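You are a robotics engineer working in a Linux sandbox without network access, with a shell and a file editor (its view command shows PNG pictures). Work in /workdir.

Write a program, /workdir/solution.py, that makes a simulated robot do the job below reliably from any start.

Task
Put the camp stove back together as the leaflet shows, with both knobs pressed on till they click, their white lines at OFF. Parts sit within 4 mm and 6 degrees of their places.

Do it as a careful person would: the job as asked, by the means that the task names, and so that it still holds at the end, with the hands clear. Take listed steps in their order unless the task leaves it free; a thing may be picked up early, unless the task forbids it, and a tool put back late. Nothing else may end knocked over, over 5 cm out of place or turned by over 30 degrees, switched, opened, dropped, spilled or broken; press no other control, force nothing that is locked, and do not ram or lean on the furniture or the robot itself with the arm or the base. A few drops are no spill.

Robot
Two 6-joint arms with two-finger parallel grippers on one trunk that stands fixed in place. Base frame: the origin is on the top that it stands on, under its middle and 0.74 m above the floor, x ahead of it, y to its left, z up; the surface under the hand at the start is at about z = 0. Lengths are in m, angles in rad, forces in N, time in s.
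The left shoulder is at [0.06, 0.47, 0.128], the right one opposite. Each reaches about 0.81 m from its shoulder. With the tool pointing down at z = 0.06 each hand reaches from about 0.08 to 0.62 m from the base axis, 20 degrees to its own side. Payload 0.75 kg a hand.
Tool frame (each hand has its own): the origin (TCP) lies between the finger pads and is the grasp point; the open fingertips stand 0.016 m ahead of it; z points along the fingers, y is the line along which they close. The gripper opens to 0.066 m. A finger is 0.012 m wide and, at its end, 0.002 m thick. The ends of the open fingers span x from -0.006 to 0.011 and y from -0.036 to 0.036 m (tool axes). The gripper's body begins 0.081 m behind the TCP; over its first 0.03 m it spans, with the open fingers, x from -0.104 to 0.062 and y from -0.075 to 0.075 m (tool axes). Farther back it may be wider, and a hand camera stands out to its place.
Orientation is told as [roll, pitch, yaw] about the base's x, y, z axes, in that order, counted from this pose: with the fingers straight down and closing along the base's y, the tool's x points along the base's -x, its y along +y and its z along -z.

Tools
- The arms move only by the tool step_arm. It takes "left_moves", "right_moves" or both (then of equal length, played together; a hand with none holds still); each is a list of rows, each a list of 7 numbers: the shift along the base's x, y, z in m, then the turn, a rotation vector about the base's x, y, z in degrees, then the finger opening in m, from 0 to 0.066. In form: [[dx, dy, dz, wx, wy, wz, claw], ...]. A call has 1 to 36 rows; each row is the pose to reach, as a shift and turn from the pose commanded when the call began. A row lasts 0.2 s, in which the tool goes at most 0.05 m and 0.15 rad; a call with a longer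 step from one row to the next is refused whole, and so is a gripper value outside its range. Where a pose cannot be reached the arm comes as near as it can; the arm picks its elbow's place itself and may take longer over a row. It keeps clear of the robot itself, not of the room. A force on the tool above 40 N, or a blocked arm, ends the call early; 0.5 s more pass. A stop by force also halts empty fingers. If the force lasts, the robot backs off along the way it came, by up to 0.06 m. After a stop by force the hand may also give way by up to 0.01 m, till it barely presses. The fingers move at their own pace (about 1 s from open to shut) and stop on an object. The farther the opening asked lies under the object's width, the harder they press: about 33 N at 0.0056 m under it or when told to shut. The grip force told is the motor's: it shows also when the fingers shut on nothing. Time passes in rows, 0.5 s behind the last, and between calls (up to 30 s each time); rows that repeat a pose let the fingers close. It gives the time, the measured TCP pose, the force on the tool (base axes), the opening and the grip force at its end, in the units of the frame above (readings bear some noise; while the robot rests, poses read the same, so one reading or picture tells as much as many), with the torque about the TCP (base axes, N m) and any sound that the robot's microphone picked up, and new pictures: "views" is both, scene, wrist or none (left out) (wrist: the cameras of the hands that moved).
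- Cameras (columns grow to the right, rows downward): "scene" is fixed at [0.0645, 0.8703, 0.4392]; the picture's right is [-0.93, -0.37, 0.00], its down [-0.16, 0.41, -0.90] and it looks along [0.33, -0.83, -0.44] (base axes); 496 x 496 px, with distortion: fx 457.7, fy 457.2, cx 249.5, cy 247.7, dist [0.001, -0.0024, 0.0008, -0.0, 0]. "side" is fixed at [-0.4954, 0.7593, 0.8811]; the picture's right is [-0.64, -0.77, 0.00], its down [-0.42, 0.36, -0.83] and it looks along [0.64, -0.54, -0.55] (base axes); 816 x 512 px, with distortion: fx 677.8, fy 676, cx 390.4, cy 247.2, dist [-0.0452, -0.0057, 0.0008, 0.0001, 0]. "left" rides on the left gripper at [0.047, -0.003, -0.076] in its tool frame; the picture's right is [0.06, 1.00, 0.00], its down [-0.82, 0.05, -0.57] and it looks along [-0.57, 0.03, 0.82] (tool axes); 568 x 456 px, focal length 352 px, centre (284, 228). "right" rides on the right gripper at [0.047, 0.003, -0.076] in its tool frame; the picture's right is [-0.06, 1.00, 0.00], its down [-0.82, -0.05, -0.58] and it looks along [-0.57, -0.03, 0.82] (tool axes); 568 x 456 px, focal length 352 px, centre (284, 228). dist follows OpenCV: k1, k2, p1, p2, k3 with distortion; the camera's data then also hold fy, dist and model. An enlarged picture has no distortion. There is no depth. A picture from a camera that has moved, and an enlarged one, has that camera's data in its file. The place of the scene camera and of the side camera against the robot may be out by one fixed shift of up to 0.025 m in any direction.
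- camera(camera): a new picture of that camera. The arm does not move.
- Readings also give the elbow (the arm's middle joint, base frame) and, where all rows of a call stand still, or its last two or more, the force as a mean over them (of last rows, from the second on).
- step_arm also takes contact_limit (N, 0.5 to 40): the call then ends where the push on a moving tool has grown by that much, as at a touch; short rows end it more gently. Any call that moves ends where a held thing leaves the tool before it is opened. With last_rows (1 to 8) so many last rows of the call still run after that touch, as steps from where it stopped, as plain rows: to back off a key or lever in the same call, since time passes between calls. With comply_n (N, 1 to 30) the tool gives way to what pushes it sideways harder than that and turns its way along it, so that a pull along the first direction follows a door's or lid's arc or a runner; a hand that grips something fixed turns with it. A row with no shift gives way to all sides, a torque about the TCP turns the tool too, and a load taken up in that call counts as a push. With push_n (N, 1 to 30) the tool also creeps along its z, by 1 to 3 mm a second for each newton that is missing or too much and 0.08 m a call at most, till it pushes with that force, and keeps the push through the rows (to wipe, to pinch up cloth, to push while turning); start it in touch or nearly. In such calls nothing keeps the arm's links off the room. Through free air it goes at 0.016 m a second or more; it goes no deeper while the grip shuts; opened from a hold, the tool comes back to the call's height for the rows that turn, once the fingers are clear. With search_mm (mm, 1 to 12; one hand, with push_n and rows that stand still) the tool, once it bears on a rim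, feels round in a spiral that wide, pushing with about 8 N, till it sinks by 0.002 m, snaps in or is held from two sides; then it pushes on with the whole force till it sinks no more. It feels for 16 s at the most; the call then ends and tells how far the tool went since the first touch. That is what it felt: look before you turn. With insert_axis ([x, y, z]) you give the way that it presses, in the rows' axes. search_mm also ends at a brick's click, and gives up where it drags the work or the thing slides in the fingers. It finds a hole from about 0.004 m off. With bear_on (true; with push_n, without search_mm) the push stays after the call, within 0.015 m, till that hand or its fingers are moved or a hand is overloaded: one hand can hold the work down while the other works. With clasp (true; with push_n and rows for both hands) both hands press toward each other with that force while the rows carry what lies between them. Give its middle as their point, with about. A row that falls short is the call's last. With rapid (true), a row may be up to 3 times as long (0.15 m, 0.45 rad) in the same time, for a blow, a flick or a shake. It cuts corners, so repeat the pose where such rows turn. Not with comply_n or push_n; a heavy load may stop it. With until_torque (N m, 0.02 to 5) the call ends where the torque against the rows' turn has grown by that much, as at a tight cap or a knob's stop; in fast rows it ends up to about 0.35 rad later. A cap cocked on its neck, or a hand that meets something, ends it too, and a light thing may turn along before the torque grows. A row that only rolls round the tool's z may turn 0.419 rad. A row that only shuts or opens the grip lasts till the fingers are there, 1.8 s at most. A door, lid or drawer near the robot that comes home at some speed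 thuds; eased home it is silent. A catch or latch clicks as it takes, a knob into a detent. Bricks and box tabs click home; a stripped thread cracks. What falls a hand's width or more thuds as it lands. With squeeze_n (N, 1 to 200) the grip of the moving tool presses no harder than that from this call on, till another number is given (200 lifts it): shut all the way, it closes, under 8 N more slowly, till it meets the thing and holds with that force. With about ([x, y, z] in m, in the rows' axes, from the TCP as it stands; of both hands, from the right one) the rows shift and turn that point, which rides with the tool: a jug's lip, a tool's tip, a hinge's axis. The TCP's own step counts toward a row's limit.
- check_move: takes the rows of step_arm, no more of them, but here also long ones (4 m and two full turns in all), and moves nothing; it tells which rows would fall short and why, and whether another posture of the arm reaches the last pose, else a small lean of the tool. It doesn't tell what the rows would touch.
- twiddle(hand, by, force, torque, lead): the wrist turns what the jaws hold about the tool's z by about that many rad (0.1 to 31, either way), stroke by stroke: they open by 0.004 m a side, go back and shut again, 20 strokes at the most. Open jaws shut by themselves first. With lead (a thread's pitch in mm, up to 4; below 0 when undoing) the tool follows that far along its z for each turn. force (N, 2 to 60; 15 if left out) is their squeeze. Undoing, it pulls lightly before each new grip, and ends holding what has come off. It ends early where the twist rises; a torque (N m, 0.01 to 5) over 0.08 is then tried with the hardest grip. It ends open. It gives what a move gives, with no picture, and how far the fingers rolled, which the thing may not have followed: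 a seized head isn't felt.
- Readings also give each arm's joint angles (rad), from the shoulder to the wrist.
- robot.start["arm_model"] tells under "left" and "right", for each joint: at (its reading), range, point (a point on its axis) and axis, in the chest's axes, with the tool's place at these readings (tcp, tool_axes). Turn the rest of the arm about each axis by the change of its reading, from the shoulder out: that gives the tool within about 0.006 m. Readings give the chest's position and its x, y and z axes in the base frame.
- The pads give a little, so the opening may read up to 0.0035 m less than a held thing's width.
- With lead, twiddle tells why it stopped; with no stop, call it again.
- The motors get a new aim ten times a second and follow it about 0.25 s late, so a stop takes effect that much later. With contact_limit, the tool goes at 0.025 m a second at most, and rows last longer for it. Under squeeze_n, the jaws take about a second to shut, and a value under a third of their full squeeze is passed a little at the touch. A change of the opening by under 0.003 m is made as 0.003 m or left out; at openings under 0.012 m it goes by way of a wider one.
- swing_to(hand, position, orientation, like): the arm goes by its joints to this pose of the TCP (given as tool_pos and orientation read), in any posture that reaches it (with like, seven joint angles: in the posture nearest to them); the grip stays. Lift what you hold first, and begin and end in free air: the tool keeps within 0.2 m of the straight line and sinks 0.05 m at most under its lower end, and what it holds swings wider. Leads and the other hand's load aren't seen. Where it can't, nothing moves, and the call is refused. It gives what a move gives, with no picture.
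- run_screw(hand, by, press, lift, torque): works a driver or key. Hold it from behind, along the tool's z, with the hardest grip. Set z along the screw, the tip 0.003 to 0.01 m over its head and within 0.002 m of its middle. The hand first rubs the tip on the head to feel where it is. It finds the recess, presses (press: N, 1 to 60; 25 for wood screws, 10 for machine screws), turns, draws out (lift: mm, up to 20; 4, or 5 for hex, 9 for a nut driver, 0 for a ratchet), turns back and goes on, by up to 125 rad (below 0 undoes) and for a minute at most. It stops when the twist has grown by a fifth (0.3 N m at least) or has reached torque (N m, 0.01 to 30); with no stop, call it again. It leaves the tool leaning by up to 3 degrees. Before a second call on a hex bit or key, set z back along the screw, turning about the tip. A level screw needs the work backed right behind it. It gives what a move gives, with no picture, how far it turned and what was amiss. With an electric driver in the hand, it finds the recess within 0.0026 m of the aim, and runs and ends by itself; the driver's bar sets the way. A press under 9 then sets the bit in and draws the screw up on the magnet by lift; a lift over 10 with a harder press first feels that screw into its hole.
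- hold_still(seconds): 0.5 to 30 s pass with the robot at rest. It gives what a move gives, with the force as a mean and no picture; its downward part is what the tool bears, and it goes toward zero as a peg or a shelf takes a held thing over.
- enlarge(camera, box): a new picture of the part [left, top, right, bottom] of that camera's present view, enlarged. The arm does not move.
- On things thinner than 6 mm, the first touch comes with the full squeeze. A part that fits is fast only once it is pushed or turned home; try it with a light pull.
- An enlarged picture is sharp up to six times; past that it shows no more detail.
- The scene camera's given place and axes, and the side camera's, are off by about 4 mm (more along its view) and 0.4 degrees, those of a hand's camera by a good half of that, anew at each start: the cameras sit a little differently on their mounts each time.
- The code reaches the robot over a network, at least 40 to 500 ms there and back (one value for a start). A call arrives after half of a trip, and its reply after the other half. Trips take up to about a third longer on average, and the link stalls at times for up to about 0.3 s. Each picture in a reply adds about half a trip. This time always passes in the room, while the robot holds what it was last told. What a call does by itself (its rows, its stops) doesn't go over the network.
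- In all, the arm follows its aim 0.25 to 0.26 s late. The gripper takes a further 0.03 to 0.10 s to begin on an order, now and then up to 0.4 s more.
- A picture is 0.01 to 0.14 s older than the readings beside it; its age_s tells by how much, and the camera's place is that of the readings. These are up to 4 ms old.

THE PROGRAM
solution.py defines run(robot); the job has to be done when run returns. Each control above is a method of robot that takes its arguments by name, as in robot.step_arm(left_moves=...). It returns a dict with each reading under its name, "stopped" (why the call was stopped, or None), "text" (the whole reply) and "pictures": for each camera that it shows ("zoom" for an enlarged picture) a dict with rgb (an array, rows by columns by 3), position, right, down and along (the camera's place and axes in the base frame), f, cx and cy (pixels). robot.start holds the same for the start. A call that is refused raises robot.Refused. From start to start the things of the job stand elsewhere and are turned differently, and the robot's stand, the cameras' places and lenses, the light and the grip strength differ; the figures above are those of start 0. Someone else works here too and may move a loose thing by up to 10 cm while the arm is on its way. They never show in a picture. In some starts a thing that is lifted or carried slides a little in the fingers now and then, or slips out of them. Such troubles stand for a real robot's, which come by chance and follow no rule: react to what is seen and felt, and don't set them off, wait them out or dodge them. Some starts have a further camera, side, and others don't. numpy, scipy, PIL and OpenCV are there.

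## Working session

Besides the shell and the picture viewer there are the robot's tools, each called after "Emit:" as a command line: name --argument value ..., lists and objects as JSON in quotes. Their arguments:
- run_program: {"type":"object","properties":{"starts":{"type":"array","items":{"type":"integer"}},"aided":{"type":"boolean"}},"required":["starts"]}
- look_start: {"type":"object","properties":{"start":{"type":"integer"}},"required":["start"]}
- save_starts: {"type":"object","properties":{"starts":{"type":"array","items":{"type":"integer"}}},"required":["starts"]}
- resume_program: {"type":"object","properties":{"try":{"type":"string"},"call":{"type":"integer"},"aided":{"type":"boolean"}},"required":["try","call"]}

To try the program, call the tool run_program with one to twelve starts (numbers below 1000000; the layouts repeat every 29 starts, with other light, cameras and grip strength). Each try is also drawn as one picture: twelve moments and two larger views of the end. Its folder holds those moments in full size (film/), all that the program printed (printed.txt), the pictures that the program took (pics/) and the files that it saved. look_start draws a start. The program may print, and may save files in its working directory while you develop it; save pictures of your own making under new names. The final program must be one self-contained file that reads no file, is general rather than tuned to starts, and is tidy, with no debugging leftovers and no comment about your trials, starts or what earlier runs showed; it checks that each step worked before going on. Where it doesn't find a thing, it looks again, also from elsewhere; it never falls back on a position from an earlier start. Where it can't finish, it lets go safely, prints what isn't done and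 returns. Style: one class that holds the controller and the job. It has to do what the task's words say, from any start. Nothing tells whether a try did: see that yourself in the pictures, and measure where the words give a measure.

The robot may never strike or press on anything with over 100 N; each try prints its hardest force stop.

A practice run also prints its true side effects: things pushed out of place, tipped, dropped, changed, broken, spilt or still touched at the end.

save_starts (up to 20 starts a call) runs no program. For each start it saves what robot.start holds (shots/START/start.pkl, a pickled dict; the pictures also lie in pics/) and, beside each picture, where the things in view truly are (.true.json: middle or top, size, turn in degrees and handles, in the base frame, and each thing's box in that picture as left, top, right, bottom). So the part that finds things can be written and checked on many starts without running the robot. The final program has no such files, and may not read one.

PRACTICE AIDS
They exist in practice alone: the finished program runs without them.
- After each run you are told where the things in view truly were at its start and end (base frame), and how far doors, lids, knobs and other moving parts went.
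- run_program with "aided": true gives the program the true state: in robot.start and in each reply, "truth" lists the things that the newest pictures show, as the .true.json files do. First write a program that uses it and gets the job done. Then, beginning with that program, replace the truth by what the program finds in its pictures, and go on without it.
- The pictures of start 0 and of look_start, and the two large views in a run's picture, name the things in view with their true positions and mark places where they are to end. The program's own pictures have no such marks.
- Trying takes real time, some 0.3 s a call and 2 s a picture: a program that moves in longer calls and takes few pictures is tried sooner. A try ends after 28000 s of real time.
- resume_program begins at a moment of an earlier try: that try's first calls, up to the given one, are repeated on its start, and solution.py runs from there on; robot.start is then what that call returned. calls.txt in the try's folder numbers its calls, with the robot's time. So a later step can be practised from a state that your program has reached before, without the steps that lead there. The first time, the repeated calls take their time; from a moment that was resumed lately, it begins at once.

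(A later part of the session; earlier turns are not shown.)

```bash
cd /workdir && cat src/p4.py | sed -n 1,520p
```

```text
# ---------------------------------------------------------------- the controller and the job

PLAY = np.array([3.5, 20, 9.5, 5.5, 5.7, 5.5]) / 1000  # how far each joint trails its command while it moves, rad
DROOP = 0.045  # how much lower the tool hangs for each metre of reach
OPEN = 0.066
DOWNWARD = np.array([0, 0, -1.0])
ATTEMPTS = 6

# Lookouts: bearing (degrees outward), reach and height about an arm's foot, then the tool's lean and twist.
STOVE_LOOKOUTS = [(-55, 0.37, 0.24, 0, 30), (-48, 0.42, 0.22, 12, -25), (-58, 0.36, 0.2, -5, 0),
                  (-45, 0.3, 0.27, 0, 0), (-65, 0.4, 0.25, 0, 20), (-35, 0.4, 0.25, 5, -20)]
TABLE_LOOKOUTS = [(-72, 0.25, 0.26, 26, 0), (-34, 0.26, 0.27, 22, 0), (-2, 0.25, 0.27, 24, 0), (-2, 0.42, 0.25, 12, 0),
                  (-17, 0.44, 0.24, 6, 12)]
MORE_LOOKOUTS = [(-45, 0.42, 0.25, 15, 0), (-70, 0.38, 0.25, 20, -30), (-20, 0.33, 0.25, 15, 0), (15, 0.3, 0.25, 20, 0),
                 (-55, 0.24, 0.22, 30, 0), (-10, 0.24, 0.22, 30, 0), (-8, 0.47, 0.21, 0, 0), (-25, 0.47, 0.22, 0, 0)]
PARKED = (-22, 0.33, 0.21, 0, 0)


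class Setback(Exception):
    """A step didn't come off."""


class StoveAssembly:
    """Controls the two arms and does the job."""

    def __init__(self, robot):
        self.robot, self.reply = robot, robot.start
        self.arms = [self.new_arm('left', 1), self.new_arm('right', -1)]

    # ------------------------------------------------------------ the arms' state

    def new_arm(self, name, side):
        model = self.reply['arm_model'][name]
        chest = pose(np.transpose(self.reply['chest axes']), self.reply['chest position'])
        points = apply(chest, model['point'])[JOINTS]
        home = chest @ pose(Rotation.from_matrix(np.transpose(model['tool_axes'])).as_matrix(), model['tcp'])
        arm = Rec(name=name, side=side, zero=np.array(model['at'])[JOINTS], limits=np.array(model['range'])[JOINTS].T,
                  points=points, axes=unit(np.array(model['axis'])[JOINTS] @ chest[:3, :3].T), home=home,
                  length=norm(points[2] - points[1]) + norm(points[4] - points[2]),
                  hand_length=norm(home[:3, 3] - points[4]), state=np.zeros(len(STATE_DOUBT)),
                  doubt=np.diag(STATE_DOUBT ** 2), lead=np.zeros(6), opening=OPEN, sightings=0,
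                  held=None, clicked=False, last_seen=None, loose={}, placed={})
        arm.limits[1, [0, 4]] = WAIST_LIMIT, arm.limits[1, 4] - 0.06
        self.read(arm)
        shot = self.reply['pictures'][name]
        axes = Rotation.from_matrix(np.c_[shot['right'], shot['down'], shot['along']]).as_matrix()
        arm.mount = inv(chain(arm, arm.q)[0]) @ pose(axes, shot['position'])
        return arm

    def read(self, arm):
        """Takes over the newest readings of an arm."""
        reading = lambda key: self.reply[f'{arm.name}_{key}']
        tool = pose(Rotation.from_euler('xyz', reading('orientation')).as_matrix(), reading('tool_pos')) @ DOWN
        angles = np.array(reading('joint angles'))[JOINTS]
        q = joints_for(arm, tool, angles)
        arm.q = angles if q is None or abs(q - angles).max() > 0.02 else q
        arm.width = reading('gripper_width')

    def other(self, arm):
        return self.arms[arm is self.arms[0]]

    def tool(self, arm):
        return true_tool(arm, arm.q)

    def seat(self, arm, part, seen_by=None):
        """Where that arm's part belongs, by the calibration of the arm that looks at it."""
        return stove_pose((seen_by or arm).state) @ shift(part.place[0] * MM, arm.side * part.place[1] * MM, part.seat)

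    # ------------------------------------------------------------ moving

    def commands(self, arm, path):
        """The poses to command, from the present one on, to lead the joints along a path, and the lead at its end.

        Each joint is commanded ahead by the play that its friction gives it."""
        def command(q):
            T = chain(arm, q)[0]
            return shift(z=DROOP * norm(T[:2, 3] - arm.points[0, :2])) @ T

        lead, last, poses = arm.lead, arm.q, [command(arm.q + arm.lead)]
        for q in path:
            lead, last, before = np.clip(lead + q - last, -PLAY, PLAY), q, poses[-1]
            move = gap(before, command(q + lead))
            count = int(max(norm(move[:3]) / 0.147, norm(move[3:]) / 0.049)) + 1
            poses += [nudge(before, k / count * move) for k in range(1, count + 1)]
        return poses, lead

    def drive(self, paths, views='none', **options):
        """Leads arms along paths of joint readings, given as (arm, path)."""
        plans = [self.commands(arm, path) for arm, path in paths]
        count = max(len(poses) for poses, _ in plans)
        for first in range(0, count - 1, 36):
            moves = {}
            for (arm, _), (poses, _) in zip(paths, plans):
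                start, *rest = (poses + poses[-1:] * count)[first:min(first + 37, count)]
                moves[f'{arm.name}_moves'] = [[*(T - start)[:3, 3].tolist(), *(turn_vector((T @ inv(start))[:3, :3]) / DEG).tolist(),
                                               float(arm.opening)] for T in rest]
            try:
                self.reply = self.robot.step_arm(**moves, views=views, **options)
            except self.robot.Refused as refusal:
                raise Setback(f'a move was refused: {refusal}')
            trouble = self.reply['stopped'] or next((key for key in self.reply if 'out of reach' in key), None)
            for (arm, path), (_, lead) in zip(paths, plans):
                self.read(arm)
                left_over = np.clip(path[-1] + lead - arm.q, -PLAY, PLAY)
                arm.lead = np.zeros(6) if trouble else np.where(abs(lead) >= PLAY, lead, left_over)
                if arm.held and (arm.width < 1 * MM or 'left the tool' in (trouble or '')):
                    arm.last_seen, arm.held = self.tool(arm) @ arm.held.T, None
                    raise Setback('it slipped out of the fingers')
            if trouble and 'search_mm' not in options:
                raise Setback(trouble)

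    def joints(self, arm, T, q=None):
        q = aim(arm, T, q)
        if q is None:
            raise Setback('a pose is out of reach')
        return q

    def straight(self, arm, goal):
        """The joint path on which the tool goes straight to goal."""
        start, path = self.tool(arm), [arm.q]
        move = gap(start, goal)
        count = int(max(norm(move[:3]) / 0.11, norm(move[3:]) / 0.015)) + 1
        for share in np.arange(1, count + 1) / count:
            path.append(self.joints(arm, nudge(start, share * move), path[-1]))
        return path[1:]

    def sweep(self, arm, q, end):
        """The path on which the joints go evenly from q to end, the tool sinking no lower than on a straight line."""
        poses = [true_tool(arm, q + share * (end - q)) for share in np.linspace(0, 1, 7)]
        moves = np.array([gap(a, b) for a, b in zip(poses, poses[1:])])
        count = int(6 * max(norm(moves[:, :3], axis=1).max() / 0.135, norm(moves[:, 3:], axis=1).max() / 0.044)) + 1
        path = []
        for share in np.r_[np.arange(0.5, count), count] / count:
            angles = q + share * (end - q)
            T = true_tool(arm, angles)
            sag = (1 - share) * poses[0][2, 3] + share * poses[-1][2, 3] - T[2, 3]
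            raised = aim(arm, shift(z=sag) @ T, angles) if sag > MM else None
            path.append(angles if raised is None else raised)
        return path

    def within_reach(self, arm, T):
        """The pose T, drawn toward the arm's foot or away from it as far as the arm needs."""
        outward, outline = np.r_[unit(T[:2, 3] - arm.points[0, :2]), 0], cloud(hand(OPEN))
        for _ in range(60):
            if stretch(arm, T) > arm.length - 22 * MM:
                T = shift(*-3 * MM * outward) @ T
            elif self.own_room(arm, T, outline) < 10 * MM:
                T = shift(*3 * MM * outward) @ T
            else:
                break
        return T

    def raised(self, arm, q, height, inward=0):
        """The joints with the tool drawn inward and brought up to a height, or as near to it as they can."""
        T = true_tool(arm, q)
        T = shift(*-inward * unit(T[:2, 3] - arm.points[0, :2])) @ T
        for rise in [*np.arange(height - T[2, 3], MM, -0.02), 0]:
            higher = aim(arm, self.within_reach(arm, shift(z=rise) @ T), q)
            if higher is not None:
                return higher
        return q

    def route(self, arm, goal):
        """A joint path to goal, over whatever stands in the way."""
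        end = self.joints(arm, goal)
        if not arm.sightings:
            return self.sweep(arm, arm.q, end)
        room = self.room(arm)
        ends = [true_tool(arm, q) for q in (arm.q, end)]
        at_ends = [room(T) - 2 * MM for T in ends]

        def spare(T):
            """The room left at T beyond what is needed, which is less only close to a tight end."""
            return room(T) - min(22 * MM, *(least + 0.3 * norm((T - E)[:3, 3]) for least, E in zip(at_ends, ends)))

        low, high = sorted(T[2, 3] for T in ends)
        ways = [(height, inward) for height in [low, *(high + np.arange(0, 0.15, 0.025))] for inward in (0, 0.06, 0.12)]
        routes = []
        for height, inward in sorted(ways, key=lambda way: way[0] + 0.7 * way[1]):
            up, down = (q if T[2, 3] >= height else self.raised(arm, q, height) for q, T in zip((arm.q, end), ends))
            middle = [self.raised(arm, (up + down) / 2, height, inward)] if inward else []
            stops = [arm.q, up, *middle, down, end]
            legs = [self.sweep(arm, a, b) for a, b in zip(stops, stops[1:]) if abs(a - b).max() > 0.002]
            path = [q for leg in legs for q in leg] or [end]
            routes.append((min(spare(true_tool(arm, q)) for q in path), path))
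            if routes[-1][0] >= 0:
                break
        return max(routes, key=lambda route: route[0])[1]

    def travel(self, *goals):
        """Brings arms, given as (arm, tool pose), to their goals."""
        self.drive([(arm, self.route(arm, goal)) for arm, goal in goals])

    def glide(self, arm, goal):
        self.drive([(arm, self.straight(arm, goal))])

    def step(self, arm, point, move, rot):
        """Shifts a point that rides with the tool by a small move, and turns the tool toward the orientation rot.

        Joints that would first have to take up their play are spared where a slight lean does as well."""
        riding = lambda x: true_tool(arm, arm.q + x) @ shift(*point)
        now, before = riding(0), arm.q
        error, J = gap(now, pose(rot, now[:3, 3] + move)), slopes(now, riding, 6)
        weights = np.repeat([0.015 * (1 + (norm(error[:3]) / DEG) ** 4), 1], 3) ** 2
        change = np.linalg.solve(J, error)
        for _ in range(2):
            slack = 1.5 * (PLAY - np.sign(change) * arm.lead)
            change = np.linalg.solve(J.T * weights @ J + np.diag(slack ** 2), J.T * weights @ error)
        self.drive([(arm, [before + change])])
        arm.lead = np.where(abs(arm.q - before) > 0.004, np.sign(arm.q - before) * PLAY, arm.lead)

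    def approach(self, arm, goal, point, way):
        """Brings the tool to goal along a direction, in ever shorter steps that each take out the sideways error of a
        point that rides with it. Returns how far that point is left short, and how far aside."""
        def errors():
            error = apply(goal, point) - apply(self.tool(arm), point)
            return error @ way, error - (error @ way) * way

        ahead, aside = errors()
        allowance = max(ahead, 0) + 20 * MM
        for _ in range(16):
            if ahead < 1 * MM and (norm(aside) < 1 * MM or ahead < -2 * MM) or allowance < 0:
                break
            stride = ahead / np.ceil(ahead / np.clip(0.5 * ahead, 4.5 * MM, 25 * MM)) if ahead > 1 * MM else 0
            self.step(arm, point, aside + stride * way, goal[:3, :3])
            (ahead, aside), allowance = errors(), allowance - max(stride, norm(aside))
        return ahead, norm(aside)

    def set_fingers(self, arm, opening):
        arm.opening = opening
        self.drive([(arm, [arm.q])])

    def let_go(self, arm):
        """Opens the fingers a little, draws them back from the thing and lifts the hand."""
        arm.held = None
        self.set_fingers(arm, min(OPEN, arm.width + 15 * MM))
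        self.glide(arm, self.within_reach(arm, self.tool(arm) @ shift(z=-0.035)))
        arm.opening = OPEN
        self.drive([(arm, self.sweep(arm, arm.q, self.raised(arm, arm.q, min(self.tool(arm)[2, 3] + 0.04, 0.24))))])

    def lookout(self, arm, bearing, reach, height, lean, twist):
        """The tool's pose for a lookout; it leans less where the wrist can't bend so far."""
        foot = shift(*arm.points[0, :2]) @ spin(z=arm.side * bearing * DEG)
        upright = foot @ shift(reach, 0, height) @ spin(z=arm.side * twist * DEG) @ DOWN
        poses = [self.within_reach(arm, upright @ spin(y=(lean - less) * DEG)) for less in (0, 4, 8, 12, 16)]
        return next((T for T in poses if aim(arm, T) is not None), poses[-1])

    def lookout_at(self, arm, point, distance, lean):
        """A tool pose from which the camera has a point well in view."""
        bearing = np.arctan2(*(point - arm.points[0])[1::-1])
        bearing = arm.side * max(arm.side * bearing, -70 * DEG)
        return self.within_reach(arm, shift(*point) @ spin(z=bearing) @ DOWN @ spin(y=lean * DEG) @ shift(z=-distance))

    def park(self, *arms):
        self.travel(*[(arm, self.lookout(arm, *PARKED)) for arm in arms])

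    # ------------------------------------------------------------ keeping clear

    def own_room(self, arm, T, outline):
        """How far the hand is from the arm's foot, and the upper arm from the walls, with the tool at T."""
        foot = distance(FOOT, apply(T, outline) - (*arm.points[0, :2], 0))
        if not arm.sightings:
            return foot
        return min(foot, distance(WALLS, apply(inv(stove_pose(arm.state)), [elbow_corner(arm, T)])) - 55 * MM)

    def room(self, arm, opening=None, without=None):
        """A function that tells how far the hand, with what it holds, is from other things at a tool pose."""
        stove, held = stove_pose(arm.state), arm.held
        things = [apply(item.T, item.part.points) for item in arm.loose.values() if item is not without]
        things += [apply(self.seat(owner, part, arm), part.points) for owner in self.arms for part in owner.placed.values()]
        things = np.vstack(things + [apply(stove, cloud(POSTS + JETS + SPINDLES))])
        solids = hand(arm.width if opening is None else opening)
        outline = np.vstack([cloud(solids)] + ([apply(held.T, held.part.points)] if held else []))

        def clearance(T):
            near = apply(inv(T), things[norm(things - T[:3, 3], axis=1) < 0.22])
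            gaps = [distance(solids, near), distance(FIXTURES, apply(inv(stove) @ T, outline)), self.own_room(arm, T, outline)]
            if held:
                gaps.append(distance(held.part.bulk, apply(inv(held.T), near)))
            return min(gaps)
        return clearance

    # ------------------------------------------------------------ seeing the stove

    def picture(self, arm, hide_fingers=True):
        shot = self.reply['pictures'][arm.name]
        hidden = np.ones(shot['rgb'].shape[:2], np.uint8)
        hidden[4:-4, 4:-4] = 0
        pic = Rec(smooth=cv2.GaussianBlur(shot['rgb'].astype(np.float32), (0, 0), 0.7), hidden=hidden, q=arm.q,
                  f=shot['f'], centre=np.array([shot['cx'], shot['cy']]) - 0.5)
        return covered(pic, [(fingers(arm.width), inv(arm.mount))], 5) if hide_fingers else pic

    def look(self, *arms):
        """New pictures from the hands' cameras."""
        self.drive([(arm, [arm.q]) for arm in arms], views='wrist')
        return [self.picture(arm) for arm in arms]

    def camera(self, arm, pic):
        return true_tool(arm, pic.q) @ arm.mount

    def views(self, arm, pictures):
        return [(pic, self.camera(arm, pic)) for pic in pictures]

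    def locate_camera(self, arm):
        """Finds where the camera sits on the hand from the outline of the open fingers."""
        fit = fit_shape([(self.picture(arm, False), arm.mount)], fingers(arm.width)[:2], np.eye(4), spread(0.12, 5),
                        (30, 20, 12, 6, 3, 2), step=0.7 * MM)
        if fit.support > 0.5:
            arm.mount = inv(fit.T) @ arm.mount
        return fit.support > 0.5

    def expect(self, arm, pic):
        """The stove's pose in a picture by the arm's calibration, its covariance, and its slopes by the state."""
        seen = lambda x: inv(true_tool(arm, pic.q, arm.state + x) @ arm.mount) @ stove_pose(arm.state + x)
        J = slopes(seen(0), seen, len(arm.state))
        return seen(0), J @ arm.doubt @ J.T + J[:, HAND] @ spread(0.06, 0.2) @ J[:, HAND].T, J

    def learn(self, arm, pic, T):
        """Updates the arm's calibration on a picture that shows the stove at about T in the camera's frame."""
        arm.doubt = arm.doubt + np.diag(STATE_DRIFT ** 2)
        expected, doubt, J = self.expect(arm, pic)
        fit = fit_shape([(pic, np.eye(4))], STOVE, T, doubt, (3, 2), expected)
        gain = arm.doubt @ J.T @ inv(doubt)
        arm.state, arm.doubt = arm.state + gain @ gap(expected, fit.T), arm.doubt - gain @ (doubt - fit.doubt) @ gain.T

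    def sight_stove(self, arm, pic):
        """Refines the calibration on what the picture shows of the stove, which may have been pushed a little.
        Tells whether it was seen."""
        things = [(part.shape, self.seat(owner, part, arm)) for owner in self.arms for part in owner.placed.values()]
        things += [(owner.held.part.shape, self.shared(arm, owner) @ self.tool(owner) @ owner.held.T)
                   for owner in self.arms if owner.held]
        pic = covered(pic, [(shape, inv(self.camera(arm, pic)) @ T) for shape, T in things])
        views, (expected, doubt, _) = [(pic, np.eye(4))], self.expect(arm, pic)
        fit = fit_shape(views, STOVE, expected, doubt, (10, 6, 3, 2))
        if fit.count < 0.65 * fit.total:
            pushed = fit_shape(views, STOVE, expected, doubt + spread((0, 0, 1.5), (8, 8, 0)), (24, 12, 6, 3, 2))
            if pushed.count > max(1.25 * fit.count, 0.5 * pushed.total, 50):
                fit = pushed
                for one in self.arms:
                    one.doubt[PLACE, PLACE] += np.diag([8 * MM, 8 * MM, 1.5 * DEG]) ** 2
        if fit.count < 0.5 * fit.total + 5:
            return False
        self.learn(arm, pic, fit.T)
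        return True

    def shared(self, arm, owner):
        """Takes poses by the calibration of owner to those by that of arm, by way of the stove."""
        return stove_pose(arm.state) @ inv(stove_pose(owner.state))

    def find_stove(self, arm, pic):
        """Looks for the stove anywhere in the picture and calibrates on it."""
        views, cam = [(pic, np.eye(4))], self.camera(arm, pic)
        fits = [fit_shape(views, STOVE, T, spread(2, 8), (10, 6, 3, 2)) for T in stove_guesses(pic, cam)]
        best = max(fits, key=lambda fit: fit.count * fit.support, default=None)
        if not best or best.support < 0.45 or best.count < 100:
            return False
        place = (cam @ best.T)[:2, 3]
        if not arm.sightings or norm(place - arm.state[PLACE][:2]) > 0.05:
            arm.doubt[PLACE], arm.doubt[:, PLACE] = 0, 0
            arm.doubt[PLACE, PLACE] = np.diag(STATE_DOUBT[PLACE] ** 2)
            arm.state[PLACE], arm.sightings = (*place, 0), 0
        self.learn(arm, pic, best.T)
        arm.sightings += 1
        return True

    def calibrate(self):
        """Finds the stove, and learns from several views of it where each hand really is."""
        unsure = [arm for arm in self.arms if not self.locate_camera(arm)]
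        for number, view in enumerate(STOVE_LOOKOUTS, 1):
            self.travel(*[(arm, self.lookout(arm, *view)) for arm in self.arms])
            for arm, pic in zip(self.arms, self.look(*self.arms)):
                if any(arm is one for one in unsure) and self.locate_camera(arm):
                    unsure = [one for one in unsure if one is not arm]
                if not self.find_stove(arm, pic) and arm.sightings:
                    arm.sightings += self.sight_stove(arm, pic)
            if number >= 3 and all(arm.sightings >= 3 for arm in self.arms):
                return
        if not all(arm.sightings for arm in self.arms):
            raise Setback('the stove was not found')

    # ------------------------------------------------------------ seeing the parts

    def nearest(self, views, part, T):
        """The two views that show most of a part at T."""
        def shown(view):
            Q = apply(inv(view[1]) @ T, part.points)
            return unhidden(view[0], Q).mean() ** 2 / norm(Q.mean(0))
        return sorted(views, key=shown, reverse=True)[:2]

    def search(self, arm, part, pictures, levels=(6 * MM,)):
        """Looks for a part in the pictures, on the arm's half of the work; notes it and tells whether it was seen."""
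        stove = inv(stove_pose(arm.state))

        def allowed(places, level):
            x, y = np.moveaxis(places @ stove[:2, :2].T + stove[:2, 3], -1, 0)
            borne = (abs(x) < 0.135) & (abs(y) < 0.215) if level > 0.05 else (x < -0.14) | (abs(y) > 0.222)
            reach = norm(places - arm.points[0, :2], axis=-1)
            return borne & (y * arm.side > -0.05) & (abs(y) < 0.65) & (x < 0.37) & (reach > 0.1) & (reach < 0.66)

        views = self.views(arm, pictures)
        fits = [fit_part(self.nearest(views, part, T), part, T) for T in (arm.last_seen, self.seat(arm, part))
                if T is not None and len(levels) > 1]
        middle = arm.points[0, :2] + (0.27, -0.13 * arm.side)
        for group in [views] + [[view] for view in views if len(views) > 1]:
            for level in levels:
                for T in part_guesses(group, part, middle, level, lambda places: allowed(places, level)):
                    fit = fit_part(self.nearest(group, part, T), part, T)
                    if allowed(fit.T[:2, 3], level):
                        fits.append(fit)
                        if merit(fit) > 0.62:
                            break
            best = max(fits, key=merit, default=None)
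            if best and merit(best) > 0.5:
                arm.loose[part.name] = Rec(part=part, T=best.T, pictures=[pic for pic, _ in self.nearest(views, part, best.T)])
                return True
        return False

    def survey(self):
        """Looks over the table on both sides and notes where the parts lie."""
        pictures = []
        for view in TABLE_LOOKOUTS:
            self.travel(*[(arm, self.lookout(arm, *view)) for arm in self.arms])
            pictures.append(self.look(*self.arms))
        for arm, own in zip(self.arms, zip(*pictures)):
            for pic in own:
                self.sight_stove(arm, pic)
            for part in PARTS:
                self.search(arm, part, own)

    def locate(self, arm, part):
        """The part as last seen. If it is lost, the arm looks for it round that place and then all over its side."""
        if part.name in arm.loose:
            return arm.loose[part.name]
        goals = [self.lookout(arm, *view) for view in TABLE_LOOKOUTS + MORE_LOOKOUTS]
        if arm.last_seen is not None:
            goals.sort(key=lambda T: norm(apply(T, (-0.05, 0, 0.23))[:2] - arm.last_seen[:2, 3]))
            goals.insert(0, self.lookout_at(arm, np.r_[arm.last_seen[:2, 3], 0], 0.24, 0))
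        levels = [6 * MM] + [PLATE_HEIGHT + height * MM for height in {3, 16, 30, part.seat / MM}]
        for goal in (T for T in goals if aim(arm, T) is not None):
            arm.opening = OPEN
            self.travel((arm, goal))
            pictures = self.look(arm)
            self.sight_stove(arm, pictures[0])
            if self.search(arm, part, pictures, levels):
                return arm.loose[part.name]
        raise Setback('it is nowhere to be seen')

    def refit(self, arm, item, least=0.4):
        """Measures a loose part anew from where the hand is."""
        pic, = self.look(arm)
        view, part = self.views(arm, [pic]), item.part
        both = fit_part(view + self.views(arm, item.pictures[-2:]), part, item.T)
        fit = fit_shape(view, part.shape, both.T, spread(0.3, 0.5), (3, 2))
        if merit(fit) < least:
            arm.last_seen = arm.loose.pop(part.name).T
            self.search(arm, part, [pic])
            raise Setback('it is not where it was')
        item.T, item.pictures = fit.T, item.pictures + [pic]

    def stove_views(self, arm, watchers):
        """New views from the watching arms, calibrated on the stove and given in the frame of arm."""
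        views = []
        for watcher, pic in zip(watchers, self.look(*watchers)):
            self.sight_stove(watcher, pic)
            if watcher is not arm:
                things = [(part.shape, self.seat(owner, part, watcher)) for owner in self.arms for part in owner.placed.values()]
                things.append((hand(arm.width), self.shared(watcher, arm) @ self.tool(arm)))
                pic = covered(pic, [(shape, inv(self.camera(watcher, pic)) @ T) for shape, T in things])
            views.append((pic, self.shared(arm, watcher) @ self.camera(watcher, pic)))
        return views

    def measure_held(self, arm, watchers):
        """Measures how the part sits in the fingers, where it may have slid or swung between the pads."""
        held, views = arm.held, self.stove_views(arm, watchers)
        views = [(pic, inv(self.tool(arm)) @ cam) for pic, cam in views]
        slid = lambda x: nudge(shift(*PAD), x) @ shift(*-PAD) @ held.T
        J = slopes(held.T, slid, 6)
        doubt = J @ spread((1.5, 5, 1.5), (4, 0.7, 4)) @ J.T
        fits = []
        for pitch, x, z in [(0, 0, 0), (0, 0, 6), (0, 6, 0), (0, -6, 0), (12, 0, 0), (-12, 0, 0), (24, 0, 0), (-24, 0, 0)]:
            T = slid(np.array([0, pitch * DEG, 0, x * MM, 0, z * MM]))
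            fits.append(fit_face(views[1], held.part, T) if held.part.shape is SHIELD else
                        fit_shape(views, held.part.shape, T, doubt, (16, 10, 5, 3, 2), step=1.0 * MM))
            if merit(fits[-1]) > 0.65:
                break
        best = max(fits, key=merit)
        if merit(best) > 0.4:
            held.T = best.T
        return merit(best) > 0.4

    def misfit(self, arm, item=None):
        """How far a loose part, or else the held one, is from its seat: sideways, upward, and by which angle."""
        part, T = (item.part, item.T) if item else (arm.held.part, self.tool(arm) @ arm.held.T)
        D = inv(self.seat(arm, part)) @ T
        askew = 0 if len(part.turns) > 4 else min(abs(np.angle(np.exp(1j * (heading(D) - part.turns)))))
        return norm(apply(D, (0, 0, part.height / 2))[:2]), D[2, 3], max(tilt(D), askew)

    def seated(self, arm, item=None):
        aside, up, angle = self.misfit(arm, item)
        return aside < 3.2 * MM and -4 * MM < up < 2.5 * MM and angle < 4.5 * DEG

    # ------------------------------------------------------------ choosing a grasp

    def cheapest(self, arm, options, room):
        """The best of some options, each a key and the tool's poses for it, the one at the work first."""
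        def strain(poses):
            T = poses[0]
            outward = unit(T[:2, 3] - arm.points[0, :2])
            spare = arm.length - max(stretch(arm, P) for P in poses)
            return (0.5 * np.arccos(np.clip(-unit(T[:2, 0]) @ outward, -1, 1)) ** 2 / np.pi + 2 * tilt(T @ DOWN) ** 2
                    + (3 * max(0, 1 - spare / 0.03) ** 2 if spare > 8 * MM else np.inf))

        best = np.inf, None
        for cost, key, poses in sorted(((strain(poses), key, poses) for key, poses in options), key=lambda o: o[0]):
            if cost >= best[0]:
                break
            cost += room(poses)
            if cost < best[0] and all(aim(arm, T) is not None for T in poses):
                best = cost, key
```

```bash
cd /workdir && cat src/p4.py | sed -n 520,720p; cat dev/dbg.py
```

```text
                best = cost, key
        return best

    def pick_poses(self, part, T, hold):
        """The tool's poses to take a part: on it, just clear of it, looking at it, and with it lifted."""
        grasp = T @ hold
        depth = part.height - hold[2, 3] + 16 * MM
        lift = max(0.04 - apply(T, part.points)[:, 2].min(), part.entry + 0.018)
        return grasp, grasp @ shift(z=-depth - 10 * MM), grasp @ shift(z=-depth - 0.045), shift(z=lift) @ grasp

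    def place_poses(self, part, T, hold):
        """The tool's poses to put a part in: seated, hovering, and drawn back empty."""
        return T @ hold, shift(z=part.hover) @ T @ hold, T @ hold @ shift(z=-0.035)

    def plan(self, arm, item):
        """Chooses how to hold a part, so that the hand has room and reach both where it lies and where it belongs."""
        part, seat = item.part, self.seat(arm, item.part)
        rooms = {opening: self.room(arm, opening, item) for opening in {style.opening for style in part.grips}}
        lowest = apply(item.T, part.points)[:, 2].min()
        floor = min(lowest + 3 * MM, PLATE_HEIGHT if lowest > 0.04 else BOARD_HEIGHT)
        squeeze = lambda gap, wanted: 4 * max(0, 1 - gap / wanted) ** 2 + 20 * (gap < 0)

        def at_pick(poses):
            tips = apply(poses[0], [(x * MM, s * style.opening / 2, 16 * MM) for x in (-2, 8) for s in SIDES])
            return squeeze(min(map(rooms[style.opening], poses)), 15 * MM) + squeeze(tips[:, 2].min() - floor, 5 * MM)

        def at_seat(poses):
            return squeeze(min(map(rooms[style.opening], poses)) + 5 * MM, 12 * MM)

        best = np.inf, None
        for lean in np.array([0, 10, -10, 20, -20, 30, -30]) * DEG:
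            for style in part.grips:
                cost, hold = style.cost + 3 * lean ** 2, style.hold(lean)
                if cost < best[0]:
                    pick = self.cheapest(arm, [(a, self.pick_poses(part, item.T @ spin(z=a), hold)) for a in part.turns], at_pick)
                    place = self.cheapest(arm, [(a, self.place_poses(part, seat @ spin(z=a), hold)) for a in part.turns], at_seat)
                    if cost + pick[0] + place[0] < best[0]:
                        best = cost + pick[0] + place[0], Rec(style=style, hold=hold, pick=pick[1], place=place[1])
        if best[0] > 20:
            arm.last_seen = arm.loose.pop(part.name).T
            raise Setback('there is no room to take it')
        return best[1]

    # ------------------------------------------------------------ the steps

    def pick(self, arm, item):
        """Takes a part and lifts it."""
        part, arm.opening = item.part, OPEN
        poses = lambda: self.pick_poses(part, item.T @ spin(z=plan.pick), plan.hold)
        if part.shape is SHIELD:
            self.travel((arm, self.lookout_at(arm, apply(item.T, (0, 0, part.height / 2)), 0.13, -25)))
        else:
            plan = self.plan(arm, item)
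            self.travel((arm, poses()[2]))
        self.refit(arm, item)
        plan = self.plan(arm, item)
        arm.opening = plan.style.opening
        if norm(gap(self.tool(arm), poses()[2])[:3]) > 20 * DEG:
            self.travel((arm, poses()[2]))
        self.glide(arm, poses()[1])
        self.refit(arm, item, 0.2 if part.shape is SHIELD else 0.4)
        grasp, _, _, lifted = poses()
        short, aside = self.approach(arm, grasp, PAD, grasp[:3, 2])
        if short > 4 * MM or aside > 4 * MM:
            raise Setback('the fingers were blocked')
        self.set_fingers(arm, 0)
        if not max(plan.style.width - 4.5 * MM, 1 * MM) < arm.width < plan.style.width + 2 * MM:
            raise Setback('the fingers missed it')
        squared = nudge(plan.hold, gap(grasp, self.tool(arm)) * (0, 1, 0, 1, 0, 1))
        arm.held = Rec(part=part, T=inv(squared), turn=plan.place, origin=item.T @ spin(z=plan.pick))
        arm.clicked &= part.shape is not KNOB
        del arm.loose[part.name]
        self.glide(arm, lifted)

    def sink(self, arm, goal):
        """Lowers the held part straight down to the height that it has with the tool at goal, letting it be guided."""
        depth = (self.tool(arm) - goal)[2, 3]
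        count = int(np.ceil(depth / (7 * MM)))
        for _ in range(count):
            self.step(arm, arm.held.T[:3, 3], depth / count * DOWNWARD, self.tool(arm)[:3, :3])

    def press_on(self, arm):
        """Lets the held knob feel for its spindle, and presses it down till it clicks."""
        for force in (20, 30):
            self.drive([(arm, [arm.q] * 8)], push_n=force, search_mm=5, insert_axis=DOWNWARD.tolist())
            arm.clicked = any(sound in str(self.reply.get('heard')) for sound in ('snap', 'click'))
            if arm.clicked or not 0 < self.misfit(arm)[1] < 7 * MM:
                break
        return arm.clicked

    def insert(self, arm, watchers, goal):
        """Lowers the hovering part into its seat; goal(height) is the tool's pose with the part that high above it."""
        held, part = arm.held, arm.held.part
        lower = lambda height: self.approach(arm, goal(height), held.T[:3, 3], DOWNWARD)
        measured = self.measure_held(arm, watchers)
        lower(part.entry + 10 * MM)
        if not (self.measure_held(arm, watchers) or measured) or lower(part.entry + 3 * MM)[1] > 1.8 * MM:
            return False
        if part.shape is KNOB:
            return self.press_on(arm)
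        if part.shape is SHIELD:
            self.sink(arm, goal(part.entry - 9 * MM))
            self.measure_held(arm, watchers)
            _, up, angle = self.misfit(arm)
            if up > part.entry - 4 * MM or angle > 4 * DEG:
                return False
            lower(5 * MM)
        for depth in (1 * MM, 3 * MM):
            if self.misfit(arm)[1] > 1 * MM:
                self.sink(arm, goal(-depth))
        self.measure_held(arm, watchers)
        return self.seated(arm)

    def place(self, arm):
        """Carries the held part to the stove, puts it in, lets go and looks how it sits."""
        held, part = arm.held, arm.held.part
        seat = lambda: self.seat(arm, part) @ spin(z=held.turn)
        goal = lambda height: shift(z=height) @ seat() @ inv(held.T)
        goals = [(arm, goal(part.hover))]
        if part.shape is SHIELD:
            across = stove_pose(self.other(arm).state) @ shift(SLOT[0] * MM, -0.06 * arm.side, 0.16)
            across = across @ spin(z=arm.side * np.pi / 2) @ DOWN @ spin(y=-20 * DEG)
            goals.append((self.other(arm), self.within_reach(self.other(arm), across)))
        watchers = [watcher for watcher, _ in goals]
        self.travel(*goals)
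        for _ in range(4):
            if self.insert(arm, watchers, goal):
                break
            self.glide(arm, shift(z=goal(part.hover)[2, 3] - self.tool(arm)[2, 3]) @ self.tool(arm))
        else:
            raise Setback('it would not go into its seat')
        self.let_go(arm)
        arm.last_seen = seat()
        views = self.stove_views(arm, watchers)
        fit = fit_face(views[1], part, seat()) if part.shape is SHIELD else fit_part(views, part, seat())
        self.note('placed', gap(seat(), fit.T), merit(fit))
        if merit(fit) > 0.35:
            arm.loose[part.name] = Rec(part=part, T=fit.T, pictures=[])
        if len(watchers) > 1:
            self.park(self.other(arm))

    def put_back(self, arm):
        """Sets the held part down where it was taken."""
        held = arm.held
        goal = held.origin @ inv(held.T)
        self.travel((arm, self.within_reach(arm, shift(z=held.part.entry + 0.03) @ goal)))
        self.glide(arm, shift(z=held.part.entry + 0.015) @ goal)
        self.approach(arm, goal, held.T[:3, 3], DOWNWARD)
        arm.loose[held.part.name] = Rec(part=held.part, T=held.origin, pictures=[])

    def recover(self, arm):
        """After a setback: sets down what the hand holds, and draws the hand clear."""
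        for _ in range(3):
            try:
                if arm.held:
                    self.put_back(arm)
                self.let_go(arm)
                self.park(self.other(arm))
                return
            except Setback:
                continue

    def install(self, arm, part):
        """Puts one part in its place, starting over till it is seen to sit there."""
        trouble, arm.last_seen = None, None
        for _ in range(2 * ATTEMPTS):
            try:
                item = self.locate(arm, part)
                if self.seated(arm, item) and (arm.clicked or part.shape is not KNOB):
                    arm.placed[part.name] = arm.loose.pop(part.name).part
                    return
                self.pick(arm, item)
                self.place(arm)
                trouble = 'it does not sit right'
            except Setback as setback:
                trouble = setback
                self.recover(arm)
        raise Setback(f'{arm.name} {part.name}: {trouble}')

    def note(self, *args):
        pass

    def run(self):
        try:
            self.calibrate()
            self.survey()
            for part in PARTS:
                for arm in self.arms:
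                    self.install(arm, part)
                    self.park(arm)
        except Setback as setback:
            print('Stopped:', setback)
            for arm in self.arms:
                self.recover(arm)
        missing = [f'{arm.name} {part.name}' for part in PARTS for arm in self.arms if part.name not in arm.placed]
        print('Not done: ' + ', '.join(missing) if missing else 'The stove is assembled.')


def run(robot):
    StoveAssembly(robot).run()

# ======== development only ========
import pickle as _pk, time as _tm, traceback as _tb
np.set_printoptions(suppress=True, linewidth=200, precision=1)
_out = []
_print = print
def _say(*a): _out.append(' '.join(map(str, a)))
def print(*a): _say('PRINT', *a); _print(*a)
def _g(x): return 'rot%s pos%s' % (np.round(x[:3] / DEG, 1), np.round(x[3:] / MM, 1))
class _Logged:
    def __init__(s, robot):
        s._r, s.start, s.Refused, s.log = robot, robot.start, robot.Refused, []
        s._add('start', {}, robot.start)
    def _add(s, name, k, r):
        r = dict(r)
        if 'pictures' in r:
            r['pictures'] = {c: {**p, 'rgb': cv2.imencode('.png', p['rgb'], [cv2.IMWRITE_PNG_COMPRESSION, 1])[1]} for c, p in r['pictures'].items()}
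        s.log.append((name, k, r))
    def __getattr__(s, name):
        def call(**k):
            try: r = getattr(s._r, name)(**k)
            except s.Refused as e:
                s.log.append((name, k, {'refused': str(e)})); _say('REFUSED', name, e); raise
            s._add(name, k, r)
            odd = {a: b for a, b in r.items() if a not in s.start and not any(w in a for w in ('allow a turn', 'mean', 'hardest press', 'stops so far'))}
            if name != 'check_move' and (odd or r.get('stopped')): _say('   #%d' % (len(s.log) - 1), name, r.get('stopped'), odd)
            return r
        return call
def _trace(name, show):
    f = getattr(StoveAssembly, name, None)
    if f is None: return
    def g(self, *a, **k):
        try: r = f(self, *a, **k)
        except Setback as e:
            _say('#%d' % (len(self.robot.log) - 1), name, 'SETBACK', e); raise
        try: text = show(self, r, *a, **k)
        except Exception as e: text = 'trace failed %r' % e
        if text: _say('#%d t%.0f' % (len(self.robot.log) - 1, self.reply['time_s']), name, text)
        return r
    setattr(StoveAssembly, name, g)
_fits = []
_fs = fit_shape
def fit_shape(*a, **k):
    f = _fs(*a, **k); _fits.append(f); del _fits[:-12]; return f
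def _p(T): return '%s tilt %.0f head %.0f' % (np.round(T[:3, 3] / MM, 1), tilt(T) / DEG, heading(T) / DEG)
StoveAssembly.note = lambda s, t, x, *a: _say('#%d' % (len(s.robot.log) - 1), t, _g(x), *[round(float(b), 2) for b in a])
_trace('find_stove', lambda s, r, arm, pic: '' if r else '%s failed' % arm.name)
_trace('calibrate', lambda s, r: '%s' % [(a.sightings, a.state[PLACE] * 1000) for a in s.arms])
_trace('search', lambda s, r, arm, part, *a, **k: '%s %s %s' % (arm.name, part.name, r and _p(arm.loose[part.name].T)))
_trace('refit', lambda s, r, arm, item, *a: 'm%.2f %s' % (merit(_fits[-1]), _p(item.T)))
_trace('plan', lambda s, r, arm, item: '%s %s w%.0f lean %.0f pick %.0f place %.0f' % (arm.name, item.part.name, r.style.width / MM, np.arcsin(r.hold[2, 0]) / DEG, heading(item.T @ spin(z=r.pick) @ r.hold @ DOWN) / DEG, heading(spin(z=r.place) @ r.hold @ DOWN) / DEG))
_trace('measure_held', lambda s, r, arm, w: '%s m%.2f w%.1f %s off %s' % (r, merit(_fits[-1]), arm.width / MM, _g(gap(DOWN, arm.held.T)), _g(gap(s.seat(arm, arm.held.part) @ spin(z=arm.held.turn), s.tool(arm) @ arm.held.T))))
_trace('sight_stove', lambda s, r, arm, pic: '' if r or _fits[-1].total < 25 else '%s no: n %.0f/%d' % (arm.name, _fits[-1].count, _fits[-1].total))
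_trace('approach', lambda s, r, *a, **k: 'short %.1f aside %.1f' % (r[0] / MM, r[1] / MM))
_trace('insert', lambda s, r, *a: '' if r else 'FAILED')
for _n in ('pick', 'place', 'locate', 'put_back', 'let_go', 'park', 'survey'): _trace(_n, lambda *a, **k: '')
_trace('install', lambda s, r, arm, part: 'DONE %s %s' % (arm.name, part.name))
def _job(robot): StoveAssembly(robot).run()
def run(robot):
    robot = _Logged(robot)
    try: _job(robot)
    except Exception: _print(_tb.format_exc()); _say(_tb.format_exc())
    finally:
        _pk.dump(robot.log, open('log.pkl', 'wb')); open('trace.txt', 'w').write('\n'.join(_out) + '\n')
```

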